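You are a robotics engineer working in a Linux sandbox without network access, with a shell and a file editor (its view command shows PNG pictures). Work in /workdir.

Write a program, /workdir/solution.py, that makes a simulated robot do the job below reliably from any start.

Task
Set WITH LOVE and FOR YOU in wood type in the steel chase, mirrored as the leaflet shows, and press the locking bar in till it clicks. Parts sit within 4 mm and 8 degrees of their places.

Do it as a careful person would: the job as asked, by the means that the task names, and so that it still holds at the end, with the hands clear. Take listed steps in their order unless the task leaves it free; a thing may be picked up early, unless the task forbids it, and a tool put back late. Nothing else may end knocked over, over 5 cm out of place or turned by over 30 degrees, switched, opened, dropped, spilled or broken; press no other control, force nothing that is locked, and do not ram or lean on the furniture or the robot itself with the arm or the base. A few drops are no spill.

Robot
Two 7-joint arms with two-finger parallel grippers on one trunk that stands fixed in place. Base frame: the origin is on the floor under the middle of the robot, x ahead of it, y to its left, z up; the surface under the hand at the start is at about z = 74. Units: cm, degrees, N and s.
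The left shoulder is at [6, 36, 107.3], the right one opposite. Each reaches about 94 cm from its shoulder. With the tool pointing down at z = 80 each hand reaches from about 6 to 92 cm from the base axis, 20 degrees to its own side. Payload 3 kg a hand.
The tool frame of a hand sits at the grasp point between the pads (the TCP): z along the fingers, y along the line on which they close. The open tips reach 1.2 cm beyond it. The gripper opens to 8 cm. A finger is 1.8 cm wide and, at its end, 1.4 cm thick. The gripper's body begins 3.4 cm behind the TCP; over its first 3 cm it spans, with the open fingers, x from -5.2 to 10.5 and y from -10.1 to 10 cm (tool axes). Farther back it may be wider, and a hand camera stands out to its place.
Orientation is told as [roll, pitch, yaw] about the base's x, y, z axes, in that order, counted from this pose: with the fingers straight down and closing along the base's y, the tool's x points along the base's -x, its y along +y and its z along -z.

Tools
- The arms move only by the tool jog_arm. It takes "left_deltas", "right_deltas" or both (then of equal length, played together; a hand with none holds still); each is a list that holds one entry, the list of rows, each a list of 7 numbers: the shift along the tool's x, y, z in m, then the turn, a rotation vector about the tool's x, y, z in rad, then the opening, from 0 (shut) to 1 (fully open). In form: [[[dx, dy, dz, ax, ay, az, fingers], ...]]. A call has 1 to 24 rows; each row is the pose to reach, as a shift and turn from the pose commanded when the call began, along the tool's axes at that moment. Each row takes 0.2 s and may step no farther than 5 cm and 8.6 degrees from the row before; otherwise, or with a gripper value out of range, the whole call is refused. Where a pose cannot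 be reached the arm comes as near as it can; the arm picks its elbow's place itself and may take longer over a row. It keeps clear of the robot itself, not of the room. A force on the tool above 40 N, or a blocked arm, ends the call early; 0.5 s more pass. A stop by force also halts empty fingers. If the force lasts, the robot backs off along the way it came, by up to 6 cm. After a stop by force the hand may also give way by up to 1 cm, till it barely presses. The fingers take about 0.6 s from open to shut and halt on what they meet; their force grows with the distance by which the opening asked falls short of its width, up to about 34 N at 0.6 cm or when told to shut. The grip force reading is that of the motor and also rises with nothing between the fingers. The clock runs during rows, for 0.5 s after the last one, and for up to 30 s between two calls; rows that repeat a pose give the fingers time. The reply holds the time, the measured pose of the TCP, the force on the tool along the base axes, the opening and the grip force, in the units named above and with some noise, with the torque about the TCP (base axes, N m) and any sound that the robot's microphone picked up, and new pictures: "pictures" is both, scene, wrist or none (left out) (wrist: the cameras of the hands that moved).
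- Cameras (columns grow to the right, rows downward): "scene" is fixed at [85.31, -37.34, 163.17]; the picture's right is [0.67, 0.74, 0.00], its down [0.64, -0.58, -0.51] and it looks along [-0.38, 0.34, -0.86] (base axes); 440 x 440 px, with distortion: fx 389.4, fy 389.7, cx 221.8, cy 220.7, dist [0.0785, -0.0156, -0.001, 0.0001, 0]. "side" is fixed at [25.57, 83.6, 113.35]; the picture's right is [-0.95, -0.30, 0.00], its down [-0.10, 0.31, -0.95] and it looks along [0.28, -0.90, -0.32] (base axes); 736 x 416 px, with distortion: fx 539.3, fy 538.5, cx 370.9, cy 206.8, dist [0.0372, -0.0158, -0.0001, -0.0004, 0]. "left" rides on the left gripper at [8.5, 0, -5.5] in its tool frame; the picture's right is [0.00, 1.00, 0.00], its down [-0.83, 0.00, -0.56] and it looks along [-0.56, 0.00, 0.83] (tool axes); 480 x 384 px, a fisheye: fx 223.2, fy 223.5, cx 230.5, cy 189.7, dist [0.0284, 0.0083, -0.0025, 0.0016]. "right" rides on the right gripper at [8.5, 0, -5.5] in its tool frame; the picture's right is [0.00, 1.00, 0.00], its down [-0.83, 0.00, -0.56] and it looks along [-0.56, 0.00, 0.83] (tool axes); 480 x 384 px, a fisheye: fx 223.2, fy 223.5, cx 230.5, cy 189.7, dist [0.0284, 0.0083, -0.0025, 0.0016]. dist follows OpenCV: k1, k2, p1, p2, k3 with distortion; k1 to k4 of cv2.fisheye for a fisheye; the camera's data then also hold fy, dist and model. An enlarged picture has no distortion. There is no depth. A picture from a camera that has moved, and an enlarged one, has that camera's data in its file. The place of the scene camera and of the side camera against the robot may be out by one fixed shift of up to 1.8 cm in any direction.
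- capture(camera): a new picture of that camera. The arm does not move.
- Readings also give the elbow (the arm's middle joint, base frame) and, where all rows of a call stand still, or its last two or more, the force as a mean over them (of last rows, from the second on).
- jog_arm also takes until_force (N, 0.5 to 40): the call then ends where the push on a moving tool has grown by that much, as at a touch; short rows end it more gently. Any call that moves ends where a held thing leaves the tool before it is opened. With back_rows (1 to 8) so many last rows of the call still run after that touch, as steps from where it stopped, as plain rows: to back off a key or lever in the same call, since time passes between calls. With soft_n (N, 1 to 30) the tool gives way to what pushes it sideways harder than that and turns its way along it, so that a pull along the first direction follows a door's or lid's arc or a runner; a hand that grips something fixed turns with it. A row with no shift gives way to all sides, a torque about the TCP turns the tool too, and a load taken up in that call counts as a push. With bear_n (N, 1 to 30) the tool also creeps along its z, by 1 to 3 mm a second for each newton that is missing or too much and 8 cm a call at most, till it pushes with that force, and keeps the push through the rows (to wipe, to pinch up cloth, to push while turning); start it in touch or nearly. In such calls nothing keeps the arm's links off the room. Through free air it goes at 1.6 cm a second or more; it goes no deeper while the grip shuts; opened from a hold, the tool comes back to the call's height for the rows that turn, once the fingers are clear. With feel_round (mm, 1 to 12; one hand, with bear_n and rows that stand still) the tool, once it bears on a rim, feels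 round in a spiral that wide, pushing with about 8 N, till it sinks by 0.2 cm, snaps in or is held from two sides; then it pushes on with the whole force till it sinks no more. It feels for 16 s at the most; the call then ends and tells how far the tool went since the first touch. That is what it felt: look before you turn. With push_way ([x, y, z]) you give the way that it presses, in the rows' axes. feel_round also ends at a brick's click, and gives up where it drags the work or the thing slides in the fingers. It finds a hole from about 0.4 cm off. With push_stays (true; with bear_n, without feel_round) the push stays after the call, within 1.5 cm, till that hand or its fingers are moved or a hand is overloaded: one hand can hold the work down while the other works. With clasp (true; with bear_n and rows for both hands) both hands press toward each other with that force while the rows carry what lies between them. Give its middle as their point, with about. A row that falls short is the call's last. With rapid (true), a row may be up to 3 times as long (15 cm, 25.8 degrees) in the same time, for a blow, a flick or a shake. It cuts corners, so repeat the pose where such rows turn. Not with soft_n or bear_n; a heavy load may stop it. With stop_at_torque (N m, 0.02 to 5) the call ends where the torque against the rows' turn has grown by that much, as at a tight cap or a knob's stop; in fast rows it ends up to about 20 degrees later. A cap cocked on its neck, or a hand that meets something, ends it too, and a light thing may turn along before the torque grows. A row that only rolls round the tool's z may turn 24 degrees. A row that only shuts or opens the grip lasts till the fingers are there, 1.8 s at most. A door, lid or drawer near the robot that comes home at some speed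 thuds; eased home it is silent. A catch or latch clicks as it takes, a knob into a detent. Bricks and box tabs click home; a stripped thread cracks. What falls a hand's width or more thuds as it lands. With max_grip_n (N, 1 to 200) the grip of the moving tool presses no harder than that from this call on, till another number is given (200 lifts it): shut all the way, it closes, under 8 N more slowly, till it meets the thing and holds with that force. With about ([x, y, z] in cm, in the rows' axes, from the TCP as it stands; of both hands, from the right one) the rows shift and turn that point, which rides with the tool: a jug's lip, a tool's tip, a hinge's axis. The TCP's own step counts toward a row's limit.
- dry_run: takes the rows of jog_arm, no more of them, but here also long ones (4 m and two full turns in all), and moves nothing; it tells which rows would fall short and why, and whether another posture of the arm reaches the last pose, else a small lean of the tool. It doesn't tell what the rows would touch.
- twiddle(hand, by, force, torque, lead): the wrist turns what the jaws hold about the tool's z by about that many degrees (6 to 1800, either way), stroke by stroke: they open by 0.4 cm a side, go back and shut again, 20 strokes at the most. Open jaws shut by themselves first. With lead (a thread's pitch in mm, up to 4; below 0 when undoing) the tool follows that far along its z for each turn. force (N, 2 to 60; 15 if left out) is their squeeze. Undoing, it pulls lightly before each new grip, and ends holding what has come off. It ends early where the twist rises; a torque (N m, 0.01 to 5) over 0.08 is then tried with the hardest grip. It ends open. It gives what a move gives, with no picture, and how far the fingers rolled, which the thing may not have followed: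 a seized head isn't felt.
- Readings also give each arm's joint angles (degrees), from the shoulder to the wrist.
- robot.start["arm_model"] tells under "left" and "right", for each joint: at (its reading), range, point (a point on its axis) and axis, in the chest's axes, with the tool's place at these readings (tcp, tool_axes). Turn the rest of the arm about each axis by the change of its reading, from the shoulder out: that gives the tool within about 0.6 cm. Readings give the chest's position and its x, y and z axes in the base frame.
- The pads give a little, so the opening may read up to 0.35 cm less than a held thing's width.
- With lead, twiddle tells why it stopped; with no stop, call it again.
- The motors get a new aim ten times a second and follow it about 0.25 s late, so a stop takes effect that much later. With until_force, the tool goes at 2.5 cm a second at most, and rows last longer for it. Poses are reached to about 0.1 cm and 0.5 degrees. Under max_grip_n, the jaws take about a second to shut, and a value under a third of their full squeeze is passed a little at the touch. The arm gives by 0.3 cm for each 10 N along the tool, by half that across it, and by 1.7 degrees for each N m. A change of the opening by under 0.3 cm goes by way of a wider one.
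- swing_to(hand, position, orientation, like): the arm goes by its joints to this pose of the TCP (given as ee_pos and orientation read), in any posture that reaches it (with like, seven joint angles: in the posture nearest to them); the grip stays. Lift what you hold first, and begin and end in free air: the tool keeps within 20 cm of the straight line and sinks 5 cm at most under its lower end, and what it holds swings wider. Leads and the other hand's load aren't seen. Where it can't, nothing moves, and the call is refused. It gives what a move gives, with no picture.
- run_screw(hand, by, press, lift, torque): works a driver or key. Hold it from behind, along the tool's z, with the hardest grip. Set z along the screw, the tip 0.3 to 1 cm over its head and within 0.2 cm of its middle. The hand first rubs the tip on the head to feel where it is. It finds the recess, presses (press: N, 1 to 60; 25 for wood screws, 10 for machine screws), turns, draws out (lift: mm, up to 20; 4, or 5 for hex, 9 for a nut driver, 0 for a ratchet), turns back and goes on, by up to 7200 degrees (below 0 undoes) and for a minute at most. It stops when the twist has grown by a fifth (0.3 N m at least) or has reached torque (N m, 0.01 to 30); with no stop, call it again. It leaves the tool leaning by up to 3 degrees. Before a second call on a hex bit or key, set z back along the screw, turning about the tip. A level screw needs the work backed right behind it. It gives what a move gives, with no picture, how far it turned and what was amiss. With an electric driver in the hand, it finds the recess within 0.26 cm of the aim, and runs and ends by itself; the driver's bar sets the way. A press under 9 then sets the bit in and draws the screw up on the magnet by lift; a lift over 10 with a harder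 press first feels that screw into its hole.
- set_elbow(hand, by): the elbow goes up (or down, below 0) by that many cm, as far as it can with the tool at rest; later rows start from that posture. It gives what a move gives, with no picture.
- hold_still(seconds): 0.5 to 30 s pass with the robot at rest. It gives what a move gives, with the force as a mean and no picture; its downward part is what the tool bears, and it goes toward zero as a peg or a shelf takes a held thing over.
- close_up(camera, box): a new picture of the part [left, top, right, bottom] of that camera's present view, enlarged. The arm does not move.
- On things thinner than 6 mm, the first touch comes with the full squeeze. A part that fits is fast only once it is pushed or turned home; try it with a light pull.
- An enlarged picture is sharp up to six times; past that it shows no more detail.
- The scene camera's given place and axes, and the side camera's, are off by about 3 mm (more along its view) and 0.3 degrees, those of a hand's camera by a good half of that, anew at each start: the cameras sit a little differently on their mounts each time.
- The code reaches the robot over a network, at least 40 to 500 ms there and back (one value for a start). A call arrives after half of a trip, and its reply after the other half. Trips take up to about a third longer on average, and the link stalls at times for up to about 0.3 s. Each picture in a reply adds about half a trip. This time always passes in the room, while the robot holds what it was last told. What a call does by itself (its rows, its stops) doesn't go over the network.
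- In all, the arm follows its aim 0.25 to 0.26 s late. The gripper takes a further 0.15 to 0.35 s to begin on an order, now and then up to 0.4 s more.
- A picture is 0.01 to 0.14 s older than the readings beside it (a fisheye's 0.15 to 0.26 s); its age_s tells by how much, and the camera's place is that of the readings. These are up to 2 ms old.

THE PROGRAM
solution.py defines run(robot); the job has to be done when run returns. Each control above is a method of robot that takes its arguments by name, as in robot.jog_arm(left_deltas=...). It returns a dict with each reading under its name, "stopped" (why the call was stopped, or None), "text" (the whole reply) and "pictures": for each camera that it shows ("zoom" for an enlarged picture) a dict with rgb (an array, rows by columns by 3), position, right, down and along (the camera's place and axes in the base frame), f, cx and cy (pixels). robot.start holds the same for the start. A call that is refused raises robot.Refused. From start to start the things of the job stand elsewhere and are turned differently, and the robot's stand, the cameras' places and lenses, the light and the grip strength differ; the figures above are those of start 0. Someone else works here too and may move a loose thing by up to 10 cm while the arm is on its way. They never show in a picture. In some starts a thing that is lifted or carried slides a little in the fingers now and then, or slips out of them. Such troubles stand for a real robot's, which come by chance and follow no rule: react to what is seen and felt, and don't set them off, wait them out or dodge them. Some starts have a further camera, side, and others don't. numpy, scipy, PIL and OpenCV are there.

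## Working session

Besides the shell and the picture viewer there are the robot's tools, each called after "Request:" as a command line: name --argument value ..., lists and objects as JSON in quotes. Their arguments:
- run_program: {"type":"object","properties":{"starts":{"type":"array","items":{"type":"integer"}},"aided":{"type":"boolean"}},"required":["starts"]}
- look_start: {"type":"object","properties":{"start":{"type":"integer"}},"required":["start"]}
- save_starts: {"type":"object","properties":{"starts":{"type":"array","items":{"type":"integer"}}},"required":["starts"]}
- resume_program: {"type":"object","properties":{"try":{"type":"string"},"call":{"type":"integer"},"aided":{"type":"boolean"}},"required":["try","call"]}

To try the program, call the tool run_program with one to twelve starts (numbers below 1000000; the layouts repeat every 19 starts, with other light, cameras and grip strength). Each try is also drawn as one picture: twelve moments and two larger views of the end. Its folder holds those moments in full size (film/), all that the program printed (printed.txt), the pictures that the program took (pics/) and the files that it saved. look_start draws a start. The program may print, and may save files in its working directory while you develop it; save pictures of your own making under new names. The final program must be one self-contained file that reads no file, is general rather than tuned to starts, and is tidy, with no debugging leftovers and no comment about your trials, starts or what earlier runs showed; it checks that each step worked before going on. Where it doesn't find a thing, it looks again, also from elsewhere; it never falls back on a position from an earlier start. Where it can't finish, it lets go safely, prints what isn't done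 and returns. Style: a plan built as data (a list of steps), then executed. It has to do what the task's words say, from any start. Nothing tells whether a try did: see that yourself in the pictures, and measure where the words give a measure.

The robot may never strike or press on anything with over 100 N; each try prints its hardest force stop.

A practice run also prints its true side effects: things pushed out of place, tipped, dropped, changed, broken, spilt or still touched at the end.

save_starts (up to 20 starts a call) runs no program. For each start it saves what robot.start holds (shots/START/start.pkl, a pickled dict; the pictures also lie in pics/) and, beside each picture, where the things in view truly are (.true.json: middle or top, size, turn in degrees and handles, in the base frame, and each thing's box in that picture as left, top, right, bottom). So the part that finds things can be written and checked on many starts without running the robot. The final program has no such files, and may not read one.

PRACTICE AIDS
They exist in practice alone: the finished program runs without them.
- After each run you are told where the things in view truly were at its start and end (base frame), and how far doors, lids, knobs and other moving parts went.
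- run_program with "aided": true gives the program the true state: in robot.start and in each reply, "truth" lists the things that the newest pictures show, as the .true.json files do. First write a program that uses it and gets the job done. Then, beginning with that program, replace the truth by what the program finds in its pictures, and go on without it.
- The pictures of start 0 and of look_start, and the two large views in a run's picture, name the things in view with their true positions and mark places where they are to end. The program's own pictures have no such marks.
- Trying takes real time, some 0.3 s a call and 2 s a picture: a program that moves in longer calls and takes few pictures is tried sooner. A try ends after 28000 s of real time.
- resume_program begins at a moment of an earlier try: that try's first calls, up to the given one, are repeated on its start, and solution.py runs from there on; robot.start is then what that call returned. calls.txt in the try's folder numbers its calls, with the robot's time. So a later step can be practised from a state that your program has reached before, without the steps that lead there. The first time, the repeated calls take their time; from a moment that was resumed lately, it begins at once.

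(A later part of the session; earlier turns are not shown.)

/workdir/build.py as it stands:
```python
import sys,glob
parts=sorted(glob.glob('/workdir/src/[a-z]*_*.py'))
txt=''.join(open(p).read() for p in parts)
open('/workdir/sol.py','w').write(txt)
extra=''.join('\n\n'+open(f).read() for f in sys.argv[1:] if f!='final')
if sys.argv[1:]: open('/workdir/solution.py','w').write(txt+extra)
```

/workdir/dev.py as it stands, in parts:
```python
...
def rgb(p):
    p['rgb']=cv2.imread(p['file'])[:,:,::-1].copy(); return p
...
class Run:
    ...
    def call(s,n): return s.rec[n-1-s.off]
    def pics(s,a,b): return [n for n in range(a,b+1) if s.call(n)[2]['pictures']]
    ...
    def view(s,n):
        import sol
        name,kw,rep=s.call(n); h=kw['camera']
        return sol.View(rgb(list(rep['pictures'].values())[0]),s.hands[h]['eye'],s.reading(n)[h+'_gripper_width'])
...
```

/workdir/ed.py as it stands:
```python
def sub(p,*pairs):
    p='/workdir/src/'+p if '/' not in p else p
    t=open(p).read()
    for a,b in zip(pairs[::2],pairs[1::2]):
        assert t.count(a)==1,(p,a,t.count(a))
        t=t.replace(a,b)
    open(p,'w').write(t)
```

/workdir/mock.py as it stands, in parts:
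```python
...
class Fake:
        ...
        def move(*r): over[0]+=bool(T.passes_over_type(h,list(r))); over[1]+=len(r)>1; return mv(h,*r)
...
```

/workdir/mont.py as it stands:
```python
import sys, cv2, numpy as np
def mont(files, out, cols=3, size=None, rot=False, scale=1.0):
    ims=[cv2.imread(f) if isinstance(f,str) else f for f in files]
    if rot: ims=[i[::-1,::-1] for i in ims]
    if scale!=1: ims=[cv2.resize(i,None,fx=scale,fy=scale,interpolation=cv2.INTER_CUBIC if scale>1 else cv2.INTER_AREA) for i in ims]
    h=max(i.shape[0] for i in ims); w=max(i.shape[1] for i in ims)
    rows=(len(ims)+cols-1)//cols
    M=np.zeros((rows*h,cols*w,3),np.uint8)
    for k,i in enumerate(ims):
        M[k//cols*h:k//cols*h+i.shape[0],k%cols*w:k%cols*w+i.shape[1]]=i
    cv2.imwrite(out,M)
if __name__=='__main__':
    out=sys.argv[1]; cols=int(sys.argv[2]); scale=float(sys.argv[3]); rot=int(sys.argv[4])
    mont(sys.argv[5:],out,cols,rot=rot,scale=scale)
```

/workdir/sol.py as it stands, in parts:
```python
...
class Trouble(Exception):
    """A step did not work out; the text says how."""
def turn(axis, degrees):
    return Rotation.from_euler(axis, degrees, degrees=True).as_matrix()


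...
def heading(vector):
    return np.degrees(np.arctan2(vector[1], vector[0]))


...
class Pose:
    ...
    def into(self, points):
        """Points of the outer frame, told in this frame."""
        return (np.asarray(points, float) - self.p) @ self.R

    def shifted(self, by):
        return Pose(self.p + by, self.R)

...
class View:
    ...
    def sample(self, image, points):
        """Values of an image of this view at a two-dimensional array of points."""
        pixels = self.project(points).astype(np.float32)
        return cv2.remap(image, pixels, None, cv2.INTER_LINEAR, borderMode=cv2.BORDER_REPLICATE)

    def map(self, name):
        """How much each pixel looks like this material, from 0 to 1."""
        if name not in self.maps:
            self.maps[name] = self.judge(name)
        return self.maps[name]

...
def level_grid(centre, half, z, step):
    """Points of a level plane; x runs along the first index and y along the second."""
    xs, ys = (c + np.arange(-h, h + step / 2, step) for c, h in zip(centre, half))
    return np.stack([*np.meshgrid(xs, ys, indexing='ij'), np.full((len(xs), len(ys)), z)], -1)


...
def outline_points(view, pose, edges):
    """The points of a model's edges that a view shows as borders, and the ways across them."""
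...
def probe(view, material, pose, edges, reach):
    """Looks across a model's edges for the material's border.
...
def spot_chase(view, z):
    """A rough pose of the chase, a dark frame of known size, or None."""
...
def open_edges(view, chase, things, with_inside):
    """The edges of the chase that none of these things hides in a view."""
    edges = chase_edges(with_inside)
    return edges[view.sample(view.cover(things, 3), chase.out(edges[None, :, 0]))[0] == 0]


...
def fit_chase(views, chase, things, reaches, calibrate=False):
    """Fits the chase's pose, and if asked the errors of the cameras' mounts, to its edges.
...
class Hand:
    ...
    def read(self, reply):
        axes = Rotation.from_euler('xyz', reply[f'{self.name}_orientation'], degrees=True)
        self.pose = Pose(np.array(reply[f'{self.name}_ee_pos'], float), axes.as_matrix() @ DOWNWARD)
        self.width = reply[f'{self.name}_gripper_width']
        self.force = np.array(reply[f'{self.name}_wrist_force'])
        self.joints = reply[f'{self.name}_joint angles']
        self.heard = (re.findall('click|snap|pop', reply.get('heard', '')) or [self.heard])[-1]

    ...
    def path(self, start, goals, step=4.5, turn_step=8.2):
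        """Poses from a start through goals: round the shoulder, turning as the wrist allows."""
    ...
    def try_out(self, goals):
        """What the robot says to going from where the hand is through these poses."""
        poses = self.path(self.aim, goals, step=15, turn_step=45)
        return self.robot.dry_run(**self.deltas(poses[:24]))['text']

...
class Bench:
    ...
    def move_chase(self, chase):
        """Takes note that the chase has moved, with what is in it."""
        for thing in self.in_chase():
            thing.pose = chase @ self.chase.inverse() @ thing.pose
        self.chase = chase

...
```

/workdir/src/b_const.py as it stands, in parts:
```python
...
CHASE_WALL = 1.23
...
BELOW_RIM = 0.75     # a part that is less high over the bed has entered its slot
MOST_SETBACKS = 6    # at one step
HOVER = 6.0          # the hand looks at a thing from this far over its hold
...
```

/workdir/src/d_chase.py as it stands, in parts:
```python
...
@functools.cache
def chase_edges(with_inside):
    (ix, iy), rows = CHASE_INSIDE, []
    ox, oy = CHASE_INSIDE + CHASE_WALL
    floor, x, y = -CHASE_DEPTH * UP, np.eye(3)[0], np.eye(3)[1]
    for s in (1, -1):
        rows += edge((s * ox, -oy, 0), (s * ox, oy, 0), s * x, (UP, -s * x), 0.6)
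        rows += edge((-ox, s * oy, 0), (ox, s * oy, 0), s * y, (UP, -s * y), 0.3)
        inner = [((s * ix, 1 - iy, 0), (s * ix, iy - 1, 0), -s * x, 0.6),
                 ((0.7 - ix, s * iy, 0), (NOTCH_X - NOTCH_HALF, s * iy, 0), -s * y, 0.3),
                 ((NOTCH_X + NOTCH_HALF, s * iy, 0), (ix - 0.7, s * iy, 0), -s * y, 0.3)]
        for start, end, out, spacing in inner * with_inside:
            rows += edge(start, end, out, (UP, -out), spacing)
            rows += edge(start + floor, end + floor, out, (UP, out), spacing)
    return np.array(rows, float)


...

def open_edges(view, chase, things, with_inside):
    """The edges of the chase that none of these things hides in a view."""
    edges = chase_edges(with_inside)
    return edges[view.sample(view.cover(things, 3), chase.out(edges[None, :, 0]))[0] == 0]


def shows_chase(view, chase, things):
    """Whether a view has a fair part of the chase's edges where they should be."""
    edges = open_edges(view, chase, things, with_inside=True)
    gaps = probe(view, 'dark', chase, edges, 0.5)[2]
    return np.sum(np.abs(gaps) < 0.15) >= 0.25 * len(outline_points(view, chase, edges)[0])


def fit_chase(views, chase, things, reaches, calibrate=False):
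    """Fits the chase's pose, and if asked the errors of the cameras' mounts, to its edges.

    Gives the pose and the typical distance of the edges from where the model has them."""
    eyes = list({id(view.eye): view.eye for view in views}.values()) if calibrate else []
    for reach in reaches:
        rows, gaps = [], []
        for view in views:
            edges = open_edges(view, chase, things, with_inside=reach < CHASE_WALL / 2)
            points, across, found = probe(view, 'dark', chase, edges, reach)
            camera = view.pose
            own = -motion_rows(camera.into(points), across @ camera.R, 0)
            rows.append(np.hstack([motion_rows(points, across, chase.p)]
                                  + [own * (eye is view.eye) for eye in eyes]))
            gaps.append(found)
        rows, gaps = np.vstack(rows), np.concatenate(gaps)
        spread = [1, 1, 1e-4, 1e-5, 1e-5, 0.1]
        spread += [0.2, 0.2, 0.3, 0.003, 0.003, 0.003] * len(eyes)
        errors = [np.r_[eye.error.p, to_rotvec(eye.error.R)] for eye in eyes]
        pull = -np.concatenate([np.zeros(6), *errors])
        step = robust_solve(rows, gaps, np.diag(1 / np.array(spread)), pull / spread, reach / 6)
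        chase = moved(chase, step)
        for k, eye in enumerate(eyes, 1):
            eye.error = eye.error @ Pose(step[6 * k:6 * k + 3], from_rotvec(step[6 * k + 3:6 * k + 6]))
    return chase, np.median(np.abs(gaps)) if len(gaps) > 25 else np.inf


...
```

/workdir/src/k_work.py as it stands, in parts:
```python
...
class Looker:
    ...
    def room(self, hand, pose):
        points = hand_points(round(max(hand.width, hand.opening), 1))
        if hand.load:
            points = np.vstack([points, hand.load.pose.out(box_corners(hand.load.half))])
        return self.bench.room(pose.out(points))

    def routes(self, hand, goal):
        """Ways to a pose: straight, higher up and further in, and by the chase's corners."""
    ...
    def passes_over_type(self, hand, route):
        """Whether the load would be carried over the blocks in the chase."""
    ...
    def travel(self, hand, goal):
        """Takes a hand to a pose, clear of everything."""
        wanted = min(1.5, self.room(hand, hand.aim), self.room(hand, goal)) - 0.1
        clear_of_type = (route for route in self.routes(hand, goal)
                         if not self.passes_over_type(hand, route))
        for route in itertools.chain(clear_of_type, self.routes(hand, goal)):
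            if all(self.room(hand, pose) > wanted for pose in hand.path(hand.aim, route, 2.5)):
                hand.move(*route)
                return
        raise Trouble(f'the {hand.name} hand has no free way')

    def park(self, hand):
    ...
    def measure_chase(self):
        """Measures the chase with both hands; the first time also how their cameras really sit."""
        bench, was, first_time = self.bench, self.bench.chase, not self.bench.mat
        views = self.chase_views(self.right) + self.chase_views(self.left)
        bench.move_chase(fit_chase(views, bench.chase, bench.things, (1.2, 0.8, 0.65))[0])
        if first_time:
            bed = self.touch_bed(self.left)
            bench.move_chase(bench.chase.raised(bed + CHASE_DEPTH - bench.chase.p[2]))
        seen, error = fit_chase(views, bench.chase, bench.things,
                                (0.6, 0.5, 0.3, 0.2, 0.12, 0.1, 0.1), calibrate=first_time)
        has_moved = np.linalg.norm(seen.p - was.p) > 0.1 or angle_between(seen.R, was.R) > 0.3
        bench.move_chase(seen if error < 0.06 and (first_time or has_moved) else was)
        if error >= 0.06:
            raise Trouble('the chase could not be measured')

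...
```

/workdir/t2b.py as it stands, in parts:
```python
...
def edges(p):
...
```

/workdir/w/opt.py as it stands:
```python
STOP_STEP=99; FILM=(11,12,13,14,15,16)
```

View /workdir/runs/015_start5/film.png

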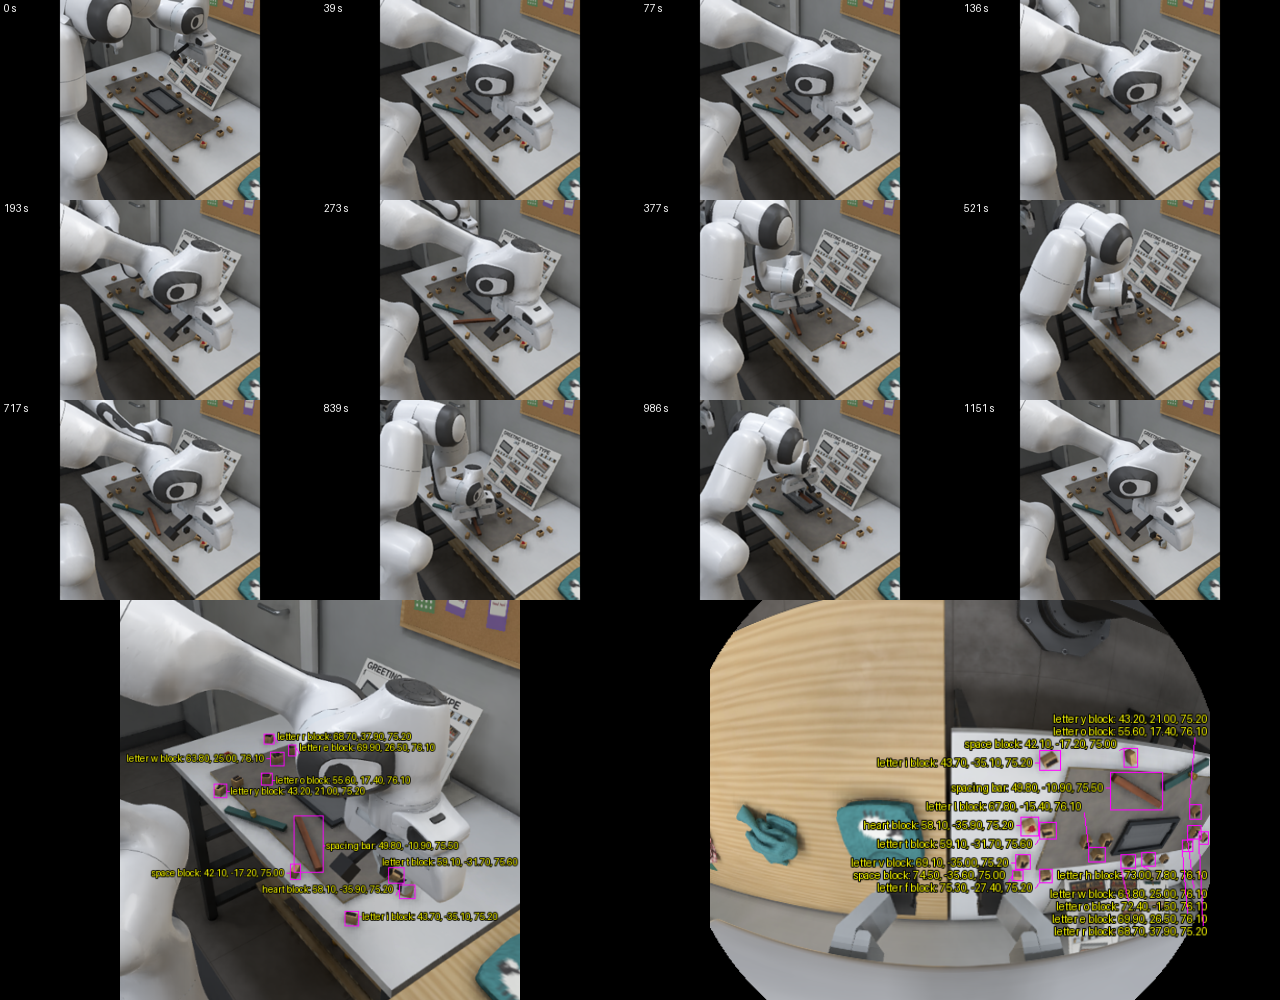

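```bash
cd /workdir; export OMP_NUM_THREADS=1; cat > t39.py <<'E'
from dev import *
import sol,re,time,os,copy
from sol import *
np.set_printoptions(precision=2, suppress=True, linewidth=200)
def load_views(run):
    R=Run(run,0); log=open(f'runs/{run}/log.txt').read()
    a=int(re.search(r'\[ *(\d+) .*> measure_chase',log)[1]); b=int(re.search(r'\[ *(\d+) [^\n]*chase \[[^\n]*array',log)[1])
    for h in R.hands.values(): h['eye'].error=Pose(np.zeros(3))
    ks=R.pics(a+1,b)
    return R,[R.view(k) for k in ks if R.call(k)[0]=='close_up'],[R.view(k) for k in ks if R.call(k)[0]=='capture']
if __name__=='__main__':
  for run in sys.argv[1:]:
    R,V,W=load_views(run); true=R.bench.chase.p.copy(); true[0]=round((true[0]-3.3)/5)*5+3.3
    sp=[spot_chase(w,76.1) for w in W]
    print(run,len(V),'spot',[(s.p-true)[:2] for s in sp if s])
    for dx in (-1.2,-0.6,0,0.6,1.2):
        out=[]
        for reaches in ((1.2,0.8,0.65),(0.8,0.65),(0.6,0.5)):
            c,e=fit_chase(V,Pose(true+(dx,0,0)),[],reaches); c,e=fit_chase(V,c,[],(0.5,0.3,0.3))
            out.append(f'{(c.p-true)[:2]} {e:.3f}')
        print('  ',dx,*out)
E
python3 t39.py 015_start4 015_start5 015_start28; python3 - <<'E'
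from t39 import *
R,V,W=load_views('015_start5')
cv2.imwrite('w/a.png',np.vstack([np.hstack([cv2.resize(v.rgb[:,:,::-1],(280,280)) for v in V[i:i+5]]) for i in (0,5)]))
E
```

```text
015_start4 10 spot [array([-0.55, -0.52]), array([-0.55,  0.23])]
   -1.2 [-1.29  0.06] 0.078 [-1.29  0.06] 0.078 [-1.29  0.06] 0.078
   -0.6 [-1.29  0.06] 0.078 [-1.29  0.05] 0.077 [-0.03  0.05] 0.083
   0 [-0.03  0.05] 0.083 [-0.03  0.05] 0.083 [-0.03  0.05] 0.083
   0.6 [1.21 0.06] 0.082 [1.21 0.06] 0.082 [-0.03  0.05] 0.083
   1.2 [1.21 0.06] 0.082 [1.21 0.06] 0.082 [1.21 0.06] 0.083
015_start5 10 spot [array([ 0.2 , -0.25]), array([-0.3, -0. ])]
   -1.2 [-1.22  0.1 ] 0.107 [-1.22  0.1 ] 0.107 [-1.22  0.09] 0.102
   -0.6 [-1.22  0.1 ] 0.107 [-1.22  0.09] 0.108 [0.08 0.1 ] 0.116
   0 [0.09 0.1 ] 0.114 [0.09 0.1 ] 0.113 [0.09 0.1 ] 0.111
   0.6 [1.24 0.1 ] 0.095 [1.24 0.09] 0.096 [0.09 0.1 ] 0.112
   1.2 [1.24 0.1 ] 0.095 [1.24 0.09] 0.095 [1.24 0.09] 0.095
015_start28 10 spot [array([-0.8 , -0.21]), array([-0.05, -0.46])]
   -1.2 [-1.51 -0.23] 0.059 [-1.51 -0.23] 0.059 [-1.51 -0.23] 0.059
   -0.6 [-0.28 -0.23] 0.090 [-0.28 -0.23] 0.090 [-0.28 -0.23] 0.090
   0 [-0.28 -0.23] 0.092 [-0.28 -0.23] 0.091 [-0.28 -0.23] 0.090
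   0.6 [ 0.94 -0.24] 0.067 [ 0.94 -0.24] 0.067 [-0.27 -0.23] 0.098
   1.2 [ 0.94 -0.24] 0.067 [ 0.94 -0.24] 0.067 [ 0.94 -0.24] 0.067
```

View /workdir/w/a.png

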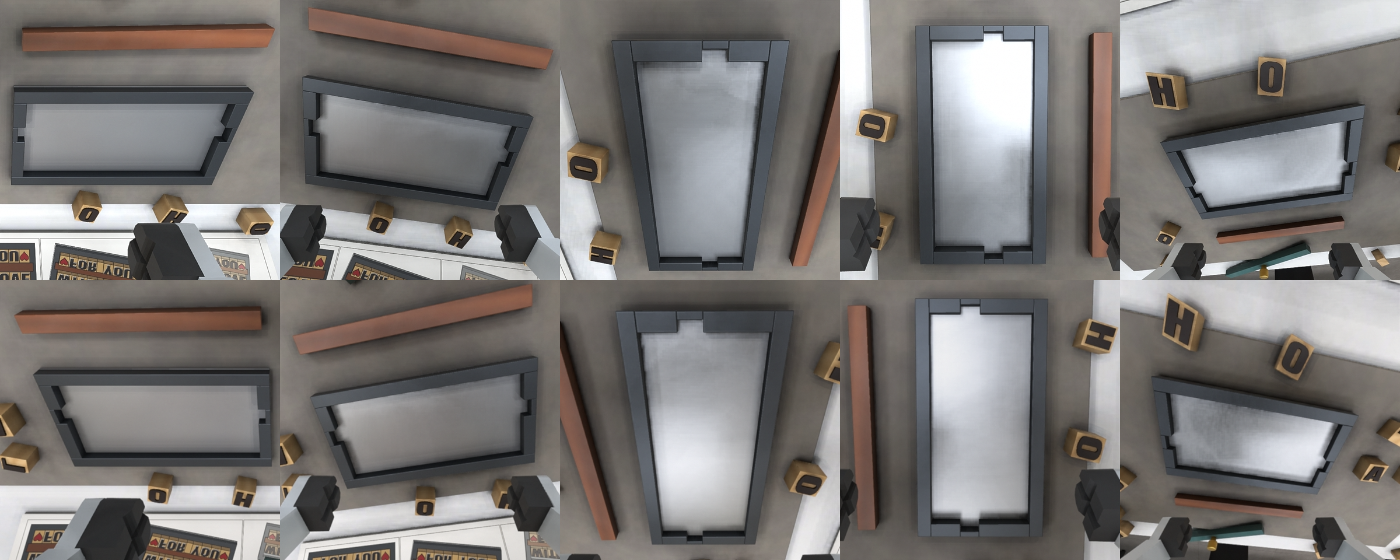

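```bash
cd /workdir; export OMP_NUM_THREADS=1; python3 - <<'E'
from t39 import *
R,V,W=load_views('015_start5'); true=np.array([63.3,0.5,76.1])
c=Pose(true+(-0.6,0,0))
for v in V:
    P,A,g=probe(v,'dark',c,open_edges(v,c,[],False),1.2); k=np.abs(A[:,0])>0.5
    L=c.into(P)
    print([ (s,int((k&(np.sign(L[:,0])==s)).sum()),np.percentile((g*np.sign(A[:,0]))[k&(np.sign(L[:,0])==s)],[20,50,80])) for s in (1,-1) if (k&(np.sign(L[:,0])==s)).any()])
v=V[3]; P=Pose(true).out([[(x,3,0) for x in np.arange(3,7,0.15)]]); print(v.sample(v.map('dark'),P))
E
```

```text
[(1, 35, array([-0.13, -0.13, -0.13]))]
[(1, 35, array([-0.21, -0.21, -0.2 ]))]
[(1, 35, array([-0.42, -0.4 , -0.37])), (-1, 15, array([0.57, 0.63, 0.67]))]
[(1, 35, array([-0.39, -0.37, -0.36])), (-1, 3, array([0.15, 0.17, 0.45]))]
[(-1, 35, array([1.17, 1.17, 1.18]))]
[(1, 35, array([-0.56,  0.36,  0.37]))]
[(1, 35, array([-0.6 , -0.59, -0.58]))]
[(1, 35, array([-0.59, -0.56, -0.53])), (-1, 10, array([0.13, 0.39, 0.67]))]
[(1, 35, array([-0.57, -0.56, -0.56]))]
[(-1, 6, array([0.56, 0.58, 0.59]))]
[[-1.29 -1.28 -1.27 -1.24 -1.22 -1.17 -1.12 -1.02 -0.97 -0.95 -0.39 -0.55 -0.59 -0.6  -0.6  -0.6  -0.59 -0.59 -0.59 -0.54 -0.54 -0.57 -0.58 -0.65 -0.67 -0.71 -0.76]]
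```

```bash
cd /workdir; export OMP_NUM_THREADS=1; python3 - <<'E'
from ed import sub
sub('src/d_chase.py','def chase_edges(with_inside):','def chase_edges():','in inner * with_inside:','in inner:',
'''def open_edges(view, chase, things, with_inside):''','''def open_edges(view, chase, things):''','edges = chase_edges(with_inside)','edges = chase_edges()',
'edges = open_edges(view, chase, things, with_inside=True)','edges = open_edges(view, chase, things)',
'edges = open_edges(view, chase, things, with_inside=reach < CHASE_WALL / 2)','edges = open_edges(view, chase, things)',
'''def fit_chase(''','''def align_chase(views, chase, things):
    """Shifts the chase to where the pictures have the most contrast across its edges."""
    shifts, contrast = level_grid((0, 0), (1.6, 1.6), 0, 0.2).reshape(-1, 3), 0
    for view in views:
        points, across = outline_points(view, chase, open_edges(view, chase, things))
        if len(points):
            on_wall, off_wall = (view.sample(view.map('dark'), shifts[:, None] + points + by * across)
                                 for by in (-0.25, 0.25))
            contrast += np.clip(on_wall - off_wall, -0.5, 0.5).sum(axis=1)
    return chase.shifted(shifts[np.argmax(contrast)]) if np.any(contrast) else chase


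def fit_chase(''')
sub('src/k_work.py','''        bench.move_chase(fit_chase(views, bench.chase, bench.things, (1.2, 0.8, 0.65))[0])
''','''        bench.move_chase(align_chase(views, bench.chase, bench.things))
''','''(0.6, 0.5, 0.3, 0.2, 0.12, 0.1, 0.1)''','''(0.5, 0.4, 0.3, 0.2, 0.12, 0.1, 0.1)''','error < 0.06 and','error < CHASE_ERROR and','if error >= 0.06:','if error >= CHASE_ERROR:')
sub('src/b_const.py','MOST_SETBACKS =','CHASE_ERROR = 0.04   # the most by which its edges may typically miss the model\'s\nMOST_SETBACKS =')
E
python3 build.py; cat > t40.py <<'E'
from t39 import *
for run in sys.argv[1:]:
    R,V,W=load_views(run); true=R.bench.chase.p.copy(); true[0]=round((true[0]-3.3)/5)*5+3.3; true[1]=round((true[1]-.5)/5)*5+.5
    out=[]
    for d,yaw in (((-1.1,0.7,0),2),((0.6,-1,0.1),-1.5),((0,0,0),0)):
        c=align_chase(V,Pose(true+d,turn('z',yaw)),[]); out.append((c.p-true)[:2])
    c.p[2]=true[2]; c,e=fit_chase(V,c,[],(0.5,0.4,0.3,0.2,0.12,0.1,0.1),True)
    print(run,*out,(c.p-true)[:2],round(heading(c.R[:,0]),2),round(e,3))
E
python3 t40.py 015_start{4,5,28,38} 014_start{0,3,6,9} 012_start{6,9}; grep -h 'chase fit' runs/01[45]*/log.txt | grep -v '5[67]\.[01]\|62\.[01]' | awk '{print $NF}' | tr '\n' ' '
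```

```text
015_start4 [-0.1 -0.1] [0. 0.] [0. 0.] [0.   0.01] -0.02 0.015
015_start5 [0.1 0.1] [ 0. -0.] [ 0.2 -0. ] [0.02 0.  ] 0.06 0.012
015_start28 [-0.3 -0.1] [-0.2 -0.2] [-0.2 -0.2] [-0.05 -0.04] -0.2 0.014
015_start38 [-0.1  0.1] [-0.2 -0. ] [ 0. -0.] [-0.    0.08] 0.17 0.016
014_start0 [0.1 0.1] [0.  0.2] [0.  0.2] [-0.01  0.05] 0.06 0.015
014_start3 [0.3 0.1] [ 0.2 -0. ] [ 0.2 -0. ] [0.05 0.02] -0.06 0.018
014_start6 [-0.1  0.1] [ 0. -0.] [ 0. -0.] [0.03 0.05] 0.17 0.013
014_start9 [0.1 0.1] [0.  0.2] [0.  0.2] [0.05 0.06] 0.07 0.014
012_start6 [0.1 0.1] [ 0. -0.] [ 0. -0.] [0.03 0.02] 0.01 0.014
012_start9 [0.1 0.1] [ 0. -0.] [0.  0.2] [0.04 0.04] 0.02 0.014
0.025 0.016 0.021 0.02 
```

```bash
cd /workdir; for s in 28 38; do grep -E 'inspect [a-z]|!!' runs/015_start$s/log.txt | cut -c1-330; done; ./lg 015_start38 'STEP 12' 40 130 | grep -v FILMX | sed -n '5,36p'
```

```text
[ 289  375.5] !! the I does not go down into the chase
[ 353  460.6] inspect sp 0.00,0.00 0; W 0.02,-0.06 0 mf [0.06]
[ 687  950.5] !! the heart has slid in the fingers
[ 726 1002.4] inspect sp 0.00,0.00 0; W 0.05,0.06 0; I -0.01,-0.04 0; T 0.01,0.01 0; H -0.02,-0.08 -0; sp -0.02,0.05 0; L -0.00,-0.12 -1; O 0.00,-0.04 1; V -0.03,-0.18 -1; E 0.01,0.03 0 mf [0.06, 0.04, 0.02, 0.05, 0.04, 0.05, 0.05, 0.05, 0.1]
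[1240 1616.0] inspect sp 0.00,0.00 0; W 0.27,-0.05 -1; I 0.47,-0.02 -1; T 0.43,-0.06 -2; H 0.59,-0.02 -1; sp 0.58,-0.16 -1; L 0.38,-0.02 2; O 0.26,-0.00 0; V 0.18,-0.02 1; E -0.03,-0.04 -0; he -0.03,-0.07 -0; F 0.01,-0.09 1; O 0.03,-0.19 0; R 0.03,-0.04 1; sp 0.09,-0.00 2; Y -0.01,-0.14 -0; O -0.01,-0.15 1; U 0.02,-0.07 0; he 0.
[1306 1695.7] inspect sp 0.00,0.00 0; W 0.09,0.05 2; I 0.08,0.04 2; T 0.07,0.05 2; H 0.05,0.04 2; sp 0.00,0.00 0; L 0.02,0.01 -0; O -0.01,0.03 1; V -0.04,0.07 1; E -0.06,0.03 1; he -0.03,0.02 -0; F -0.03,0.01 -0; O -0.03,0.03 1; R -0.02,0.02 -0; sp 0.03,0.00 -1; Y -0.02,0.01 0; O 0.00,0.01 0; U -0.01,0.02 -0; he -0.00,0.03 0; lo
[ 497  803.1] !! the space is not where it was
[ 506  815.3] inspect sp 0.00,0.00 0; W 0.01,-0.09 -0; I -0.00,-0.04 0; T 0.02,0.03 0; H -0.09,-0.00 -0 mf [0.03, 0.01, 0.02, 0.07]
[ 677 1093.9] !! the V has slid in the fingers
[ 717 1161.2] inspect sp 0.00,0.00 0; W -0.05,-0.00 -0; I -0.02,-0.00 -0; T -0.03,-0.01 -0; H 0.00,0.02 0; sp -0.11,0.06 -1; L -0.04,-0.08 -0; O -0.06,-0.03 -1 mf [0.04, 0.04, 0.02, 0.02, 0.01, 0.02, 0.09]
[1325 2033.4] inspect sp 0.00,0.00 0; W 0.45,-0.03 -0; I 0.32,-0.01 0; T 0.17,-0.02 1; H -0.00,-0.15 0; sp 0.01,-0.23 0; L 0.33,-0.19 -1; O 0.39,-0.19 2; V 0.36,-0.17 -0; E 0.11,0.09 1; he -0.06,-0.00 0; F -0.09,-0.10 1; O -0.10,-0.02 1; R -0.08,-0.09 0; sp 0.03,-0.18 -2; Y -0.06,-0.19 0; O -0.00,-0.19 -0; U 0.04,-0.35 -0; he -0
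[1342 2064.5] !! the left arm does not reach where it was sent
[1379 2108.0] inspect sp 0.00,0.00 0; W 0.03,0.07 0; I -0.00,-0.02 0; T -0.01,-0.01 -0; H 0.01,0.01 -0; sp -0.00,-0.00 -0; L 0.02,0.01 -0; O -0.01,0.03 -0; V -0.03,-0.01 0; E -0.03,-0.02 0; he -0.01,-0.01 -0; F -0.01,-0.01 -0; O -0.01,-0.02 -0; R 0.01,0.02 0; sp 0.00,0.00 -0; Y 0.01,0.01 0; O -0.02,0.01 0; U -0.02,-0.01 0; he -0
[1425 2164.4] inspect sp 0.00,0.00 0; W -0.02,-0.08 0; I 0.00,0.00 -0; T 0.01,-0.00 0; H 0.03,-0.01 0; sp 0.01,0.00 0; L 0.02,-0.02 0; O 0.01,-0.02 -0; V 0.02,0.01 -0; E 0.02,0.02 0; he 0.01,-0.01 -0; F 0.01,-0.02 -0; O 0.02,0.00 -0; R 0.02,-0.03 0; sp 0.00,0.00 0; Y 0.01,-0.03 -0; O 0.02,0.01 -0; U 0.02,0.01 -0; he 0.03,0.01 1 
[1487 2249.4] inspect sp 0.00,0.00 0; W -0.25,0.12 0; I -0.25,0.11 0; T -0.26,0.11 -0; H -0.23,0.10 -0; sp 0.00,0.00 0; L -0.25,0.09 1; O -0.27,0.07 -1; V -0.26,0.08 -1; E -0.27,0.10 -1; he -0.12,0.10 0; F -0.13,0.09 0; O -0.14,0.09 0; R -0.14,0.09 0; sp -0.25,0.00 1; Y -0.18,0.09 0; O -0.16,0.07 0; U -0.22,0.08 0; he -0.21,0.07
883 jog {'uf': 3.0} [56.93 37. 76.7 ] [ 0. 0. -154.1] F [ 0.5 -0.4 0.6] w 4.11 
892 FILM move [57.27 -3.65 82.02] 2.47 [-1. 1.2 0. ]
893 in hand: moved [0.09 0.01 0.01] [ 0. -0.26 -0. ] w 2.47 mf 0.05 0.05212746362129306
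897 FILM move [60.05 -3.12 80.88] 2.47 [-0.3 0. 0.4]
900 FILM move [60.12 -3.2 80.86] 2.47 [ 0.6 0.3 -0.1]
903 FILM move [60.13 -3.35 80.99] 2.47 [ 0.3 -0.1 -0.4]
904 jog {'uf': 3.0} [60.14 -3.24 79. ] [ -0.2 0.1 -90. ] F [ 0.6 -0.6 -0.6] w 2.47 
906 FILM feel [60.14 -3.24 79. ] 2.47 [ 0.6 -0.6 -0.6]
907 jog {'uf': 8} [60.27 -3.22 79.01] [ -0.1 0.1 -90. ] F [ 0.6 -0.2 -0.2] w 2.47 
909 FILM feel [60.27 -3.22 79.01] 2.47 [ 0.6 -0.2 -0.2]
910 jog {'uf': 3.0} [60.32 -3.25 78.15] [ 0. 0.5 -90. ] F [-1.1 0.8 0.1] w 2.47 STOP9
913 FILM feel [60.32 -3.25 78.14] 2.47 [ 0.2 0.2 -0.5]
913 wiggle from 0.34 at [0.1 0.35 0.34]
914 jog {'bear_n': 7} [60.22 -3.3 77.8 ] [ 0. 0. -89.4] F [-0.2 0. 5.9] w 2.47 
914 wiggle -> None [0. 0.29 0. ]
915 jog {'uf': 8} [60.2 -3.62 77.78] [ 0. 0. -89.9] F [0. 0.7 1.6] w 2.47 
917 FILM feel [60.2 -3.62 77.78] 2.47 [0. 0.7 1.6]
920 FILM set_opening [60.2 -3.63 77.79] 2.5 [ 0.5 -0.3 3.5]
923 FILM set_opening [60.17 -3.59 77.67] 2.9 [ 0. 0.3 -0.2]
926 FILM move [60.16 -3.6 79.65] 2.9 [-0.2 -0.1 -0.8]
929 FILM move [60.18 -3.59 83.66] 2.9 [0. 0.5 0.9]
929 > confirm left O@[60.21 -3.57 76.27] yaw-89.9
930 = True O@[60.23 -3.62 76.29] yaw-91.4 in chase [-3.08 -4.19 0.16] mf 0.05
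930 ==== STEP 13 R [-3.08 -1.93]
931 > pick left R@[43.16 24.61 75.09] yaw-41.3 take [43.08 24.68 76.63] yaw-41.3 open4.1 leave [60.22 -1.25 77.83] yaw-89.8
932 > confirm left R@[43.16 24.61 75.09] yaw-41.3
933 = True R@[43.18 24.66 75.09] yaw-40.0 in chase [-20.05 24.15 -1.04] mf 0.05
935 jog {'uf': 3.0} [43.15 24.81 76.66] [ 0. 0.1 -40.2] F [-0.4 0.2 0. ] w 4.09 
944 FILM move [57.55 -1.29 82.6 ] 2.45 [-0.6 0.5 -0.5]
945 in hand: moved [0.04 0.01 0.01] [ 0. -0.14 -0. ] w 2.45 mf 0.05 0.05357142857142857
949 FILM move [60.04 -1.03 80.85] 2.45 [1.1 0.8 0. ]
952 FILM move [60.04 -1.03 80.88] 2.45 [-0.4 -0.1 0.3]
```

```bash
cd /workdir; export OMP_NUM_THREADS=1; python3 - <<'E'
from dev import *
import re
from sol import *
R=Run('015_start38',12); C=R.bench.chase
L=[l for l in open('runs/015_start38/log.txt')]
ims=[]
for n in (903,909,913,917,920,923,926,929):
    v=R.view(n); g=C.out(level_grid((0.3,-3.5),(4.3,5),1.3,0.03))
    im=v.sample(v.rgb,g)[::-1,::-1,::-1].copy(); cv2.putText(im,str(n),(3,15),0,0.6,(0,255,0),2); ims.append(im)
cv2.imwrite('w/a.png',np.vstack([np.hstack(ims[:4]),np.hstack(ims[4:])]))
E
```

```text
(no output)
```

View /workdir/w/a.png

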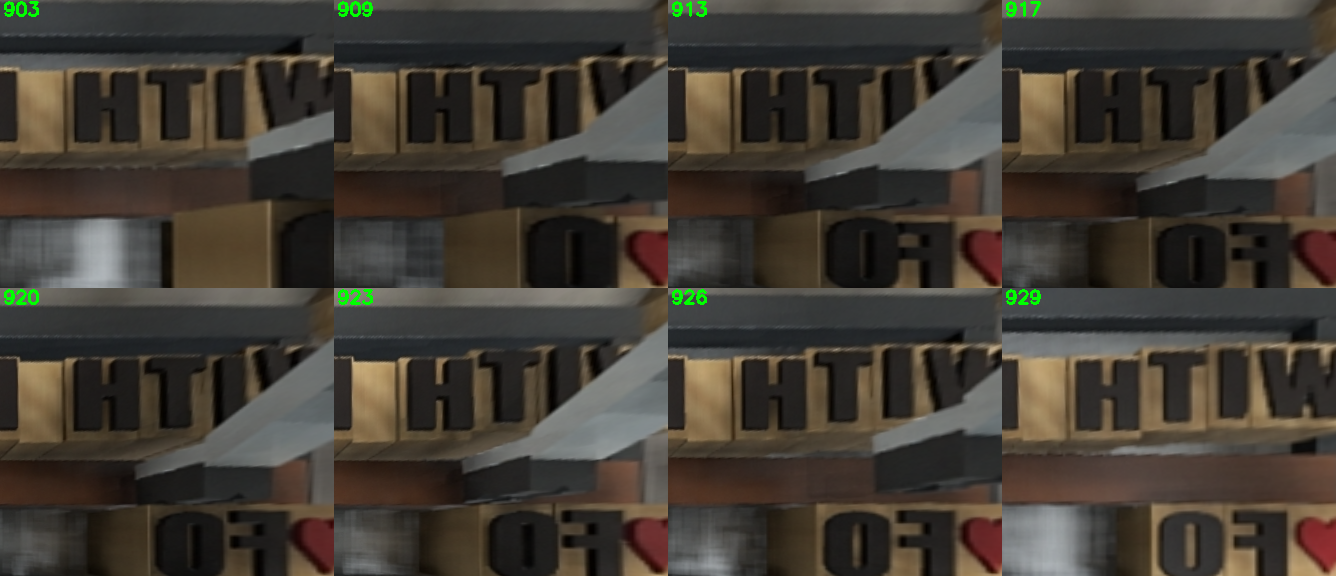

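```bash
cd /workdir; ./lg 015_start28 'STEP 2 ' 40 130 | sed -n '2,24p'; ./lg 015_start38 'STEP 5 ' 14 170; grep -n -B6 'does not reach' runs/015_start38/log.txt | cut -c1-230 | head -8
```

```text
272 > pick left I@[31.65 11.9 75.06] yaw-101.6 take [31.75 12.39 76.6 ] yaw-101.6 open4.1 leave [54.57 -4.42 77.8 ] yaw-90.2
273 > confirm left I@[31.65 11.9 75.06] yaw-101.6
274 = True I@[31.68 11.92 75.06] yaw-101.2 in chase [-21.6 11.38 -1.04] mf 0.05
277 jog {'uf': 3.0} [31.72 12.41 76.6 ] [ 0. 0. -101.1] F [-0.1 -0.2 0.2] w 4.17 
283 in hand: moved [ 0.23 -0.01 0.01] [-0. -0.35 -0. ] w 2.45 mf 0.07 0.069337081283673
288 jog {'uf': 3.0} [54.51 -4.45 80.22] [ 0.6 0.4 -90.1] F [ 0. -0.2 -0.9] w 2.45 STOP6
289 wiggle from 2.42 at [-0.14 0.29 2.42]
289 !! the I does not go down into the chase
289 > clear_hands
290 > put_down left [41.19 -4.94 75.96] yaw-90.1
293 jog {'uf': 2.5} [41.25 -4.64 77.74] [ 0. 0.2 -90. ] F [-0.3 -0.2 0.4] w 2.45 STOP12
298 > study I@[41.24 -4.91 76.19] yaw-90.0
311 = [I@[41.14 -5.17 75.96] yaw88.8] mf 0.10
311 > measure_chase
349 chase fit 10 [53.25 0.46 76.1 ] -0.05 0.021
349 chase fit 10 [53.26 0.47 76.1 ] -0.12 0.02
349 chase [53.25 0.46 76.1 ] -0.20026866078116598 [(array([ 0.15, -0.22, -0.27]), array([-0.02, 0.19, 0.16])), (array([-0.21, 0.1 
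349 > inspect
353 inspect sp 0.00,0.00 0; W 0.02,-0.06 0 mf [0.06]
353 > survey
373 mat [-3.98 0.01 -1.65] [14.05 30.95 0.45] table [13.25 0. 0. ] [36.75 51.75 50. ]
373 spacing bar@[52.33 0.42 75.8 ] yaw89.7
373 W@[54.6 -7.22 76.26] yaw-89.9
493 ==== STEP 5 space [1.34 0.25]
495 > pick right space@[ 45.69 -15.49 75.93] yaw113.2 take [ 45.87 -15.91 77.53] yaw-66.8 open4.1 leave [64.63 1.29 77.83] yaw-269.8
496 > confirm right space@[ 45.69 -15.49 75.93] yaw113.2
497 ! confirm the space is not where it was
497 ! pick the space is not where it was
497 !! the space is not where it was
497 > clear_hands
497 > inspect
506 inspect sp 0.00,0.00 0; W 0.01,-0.09 -0; I -0.00,-0.04 0; T 0.02,0.03 0; H -0.09,-0.00 -0 mf [0.03, 0.01, 0.02, 0.07]
506 > survey
532 mat [-3.97 0.01 -1.65] [13.98 30.98 0.45] table [13.25 -0. 0. ] [36.75 52. 50. ]
532 spacing bar@[62.35 0.64 75.83] yaw90.2
532 W@[64.59 -7.12 76.29] yaw-89.7
532 space@[63.25 17.46 75.93] yaw78.1
517-[1326 2033.4]   dry left hand would fall short: row 5, 6, 7, 8 (row 5: joint 7 at its end (1 is at the shoulder); short by 0.7 cm and 55.0 degrees; another posture of the arm reaches the last pose)
518-[1329 2042.2]   dry left hand would fall short: row 5, 6, 7, 8 (row 5: joint 7 at its end (1 is at the shoulder); short by 1.8 cm and 53.0 degrees; another posture of the arm reaches the last pose)
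519-[1330 2042.2] > pick left locking bar@[47.51  0.48 75.53] tilt0 yaw89.2 take [47.76  0.48 77.68] yaw-0.8 lean-0.0 roll0.0 open3.2 leave [66.95  0.59 77.98] yaw0.2 lean0.0 roll-0.0
520-[1331 2047.5]  > confirm left locking bar@[47.51  0.48 75.53] tilt0 yaw89.2
521-[1334 2047.5]  = True locking bar@[47.46  0.56 75.53] tilt0 yaw89.2 in chase [-15.84   0.03  -0.6 ] mf 0.05
522-[1337 2054.8]    jog {'until_force': 3.0} [47.63  0.56 77.66] [ 0.1  0.  -1. ] F [ 0.2  0.2 -0.5] w 3.22 
523:[1342 2064.5] !! the left arm does not reach where it was sent
```

```bash
cd /workdir; export OMP_NUM_THREADS=1; python3 - <<'E'
from dev import *
R=Run('015_start38',19)
for n in (1326,1329,1330,1341,1342):
    name,kw,rep=R.call(n); print(n,name,[l[:260] for l in rep['text'].split('\n') if 'reach' in l or 'short' in l][:1],rep.get('left_ee_pos'),rep.get('left_joint angles'))
E
./lg 015_start38 'does not reach' 100 150 | grep -v '@\[.*yaw[-0-9.]*$' | tail -22
```

```text
1326 dry_run ['left hand would fall short: row 5, 6, 7, 8 (row 5: joint 7 at its end (1 is at the shoulder); short by 0.7 cm and 55.0 degrees; another posture of the arm reaches the last pose)'] None None
1329 dry_run ['left hand would fall short: row 5, 6, 7, 8 (row 5: joint 7 at its end (1 is at the shoulder); short by 1.8 cm and 53.0 degrees; another posture of the arm reaches the last pose)'] None None
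1330 dry_run ['every row is in reach'] None None
1341 jog_arm [] [47.62, 0.58, 83.71] [23.3, 23.1, 16.3, 127.6, -12.6, 30.8, 48.2]
1342 jog_arm ['left hand out of reach, approached as far as the arm can: row 9 (row 9: the arm is stretched; short by 1.4 cm and 0.0 degrees)'] [70.49, -12.37, 83.78] [33.0, 74.7, 11.6, 32.7, -11.8, 73.1, 39.9]
1399 ==== STEP 19 locking bar [3.4 0. ]
1399 > inspect
1425 inspect sp 0.00,0.00 0; W -0.02,-0.08 0; I 0.00,0.00 -0; T 0.01,-0.00 0; H 0.03,-0.01 0; sp 0.01,0.00 0; L 0.02,-0.02 0; O 0.01,-0.02 -0; V 0.02,
1431 = True locking bar@[ 55.95 -15.38 75.53] yaw-89.8 in chase [ -7.4 -15.94 -0.6 ] mf 0.05
1435 jog {'uf': 3.0} [ 56.25 -15.43 77.63] [0.1 0.4 0.5] F [ 0.6 -0.1 0.2] w 3.2 
1445 in hand: moved [-0.09 0. 0.06] [-0. 0.27 -0.26] w 1.51 mf 0.07 0.06779661016949157
1449 jog {'uf': 3.0} [68.74 0.52 79.19] [-0.1 -0.4 -0.4] F [ 0.4 0.2 -0.8] w 1.51 
1450 jog {'uf': 4} [66.8 0.57 79.19] [ 0.1 -0.4 0. ] F [2.7 0.5 0. ] w 1.51 
1452 jog {'uf': 3.0} [66.8 0.54 78.94] [ 0.1 -0.3 0. ] F [ 2.1 0.5 -1.2] w 1.51 STOP5
1453 wiggle from 0.99 at [-0.01 -0.03 0.99]
1454 jog {'bear_n': 4} [66.82 0.55 78.4 ] [ 0.4 -0.3 0. ] F [ 0.8 -2.6 2.3] w 1.51 
1455 jog {'bear_n': 7} [66.82 0.54 78.3 ] [-0.3 0. -0.4] F [ 1.9 -2.7 5.5] w 1.52 
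1455 wiggle -> None [-0. -0.06 0.27]
1456 jog {'bear_n': 15} [66.85 0.64 77.84] [-0.4 -0.1 -0.3] F [-4. -6.3 14.5] w 1.52 
1457 SOUND ['heard: snap']
1457 jog {'bear_n': 22} [67.09 0.54 77.64] [-0.1 -0.3 -0.4] F [-0.9 -8.1 21.4] w 1.52 
1458 jog {'bear_n': 3} [66.96 0.59 77.64] [-0.2 -0.2 -0.4] F [ 4.6 -1.1 1.5] w 1.52 
1462 > inspect
1487 inspect sp 0.00,0.00 0; W -0.25,0.12 0; I -0.25,0.11 0; T -0.26,0.11 -0; H -0.23,0.10 -0; sp 0.00,0.00 0; L -0.25,0.09 1; O -0.27,0.07 -1; V -0.2
1487 > clear_hands
1488 > clear_hands
1488 cpu 72.74065346399999
```

```bash
cd /workdir; export OMP_NUM_THREADS=1; python3 - <<'E'
from ed import sub
sub('src/k_work.py','''        clear_of_type = (route for route in self.routes(hand, goal)
                         if not self.passes_over_type(hand, route))
        for route in itertools.chain(clear_of_type, self.routes(hand, goal)):
            if all(self.room(hand, pose) > wanted for pose in hand.path(hand.aim, route, 2.5)):
                hand.move(*route)
                return
        raise Trouble(f'the {hand.name} hand has no free way')
''','''        free = []
        for route in self.routes(hand, goal):
            if all(self.room(hand, pose) > wanted for pose in hand.path(hand.aim, route, 2.5)):
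                free.append(route)
                if not self.passes_over_type(hand, route):
                    if len(route) == 1 or 'fall short' not in hand.try_out(route):
                        break
        else:
            del free[1:]
        if not free:
            raise Trouble(f'the {hand.name} hand has no free way')
        hand.move(*free[-1])
''')
sub('src/k_work.py','''        free = []
        for route in self.routes(hand, goal):
            if all(self.room(hand, pose) > wanted for pose in hand.path(hand.aim, route, 2.5)):
                free.append(route)
                if not self.passes_over_type(hand, route):
                    if len(route) == 1 or 'fall short' not in hand.try_out(route):
                        break
        else:
            del free[1:]
        if not free:
            raise Trouble(f'the {hand.name} hand has no free way')
        hand.move(*free[-1])
''','''        free, spare = itertools.tee(
            route for route in self.routes(hand, goal)
            if all(self.room(hand, pose) > wanted for pose in hand.path(hand.aim, route, 2.5)))
        good = (route for route in free if not self.passes_over_type(hand, route)
                and (len(route) == 1 or 'fall short' not in hand.try_out(route)))
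        route = next(itertools.chain(good, spare), None)
        if not route:
            raise Trouble(f'the {hand.name} hand has no free way')
        hand.move(*route)
''')
E
echo "STOP_STEP=99" > w/opt.py; python3 build.py dbg.py w/opt.py;  python3 mock.py 012_start6 012_start9:0.03 2>&1 | grep -v Trouble
```

```text
012_start6 [] sim 806 cpu 5 over type, detours [0, 6]
012_start9 [] sim 1054 cpu 5 over type, detours [0, 7]
```

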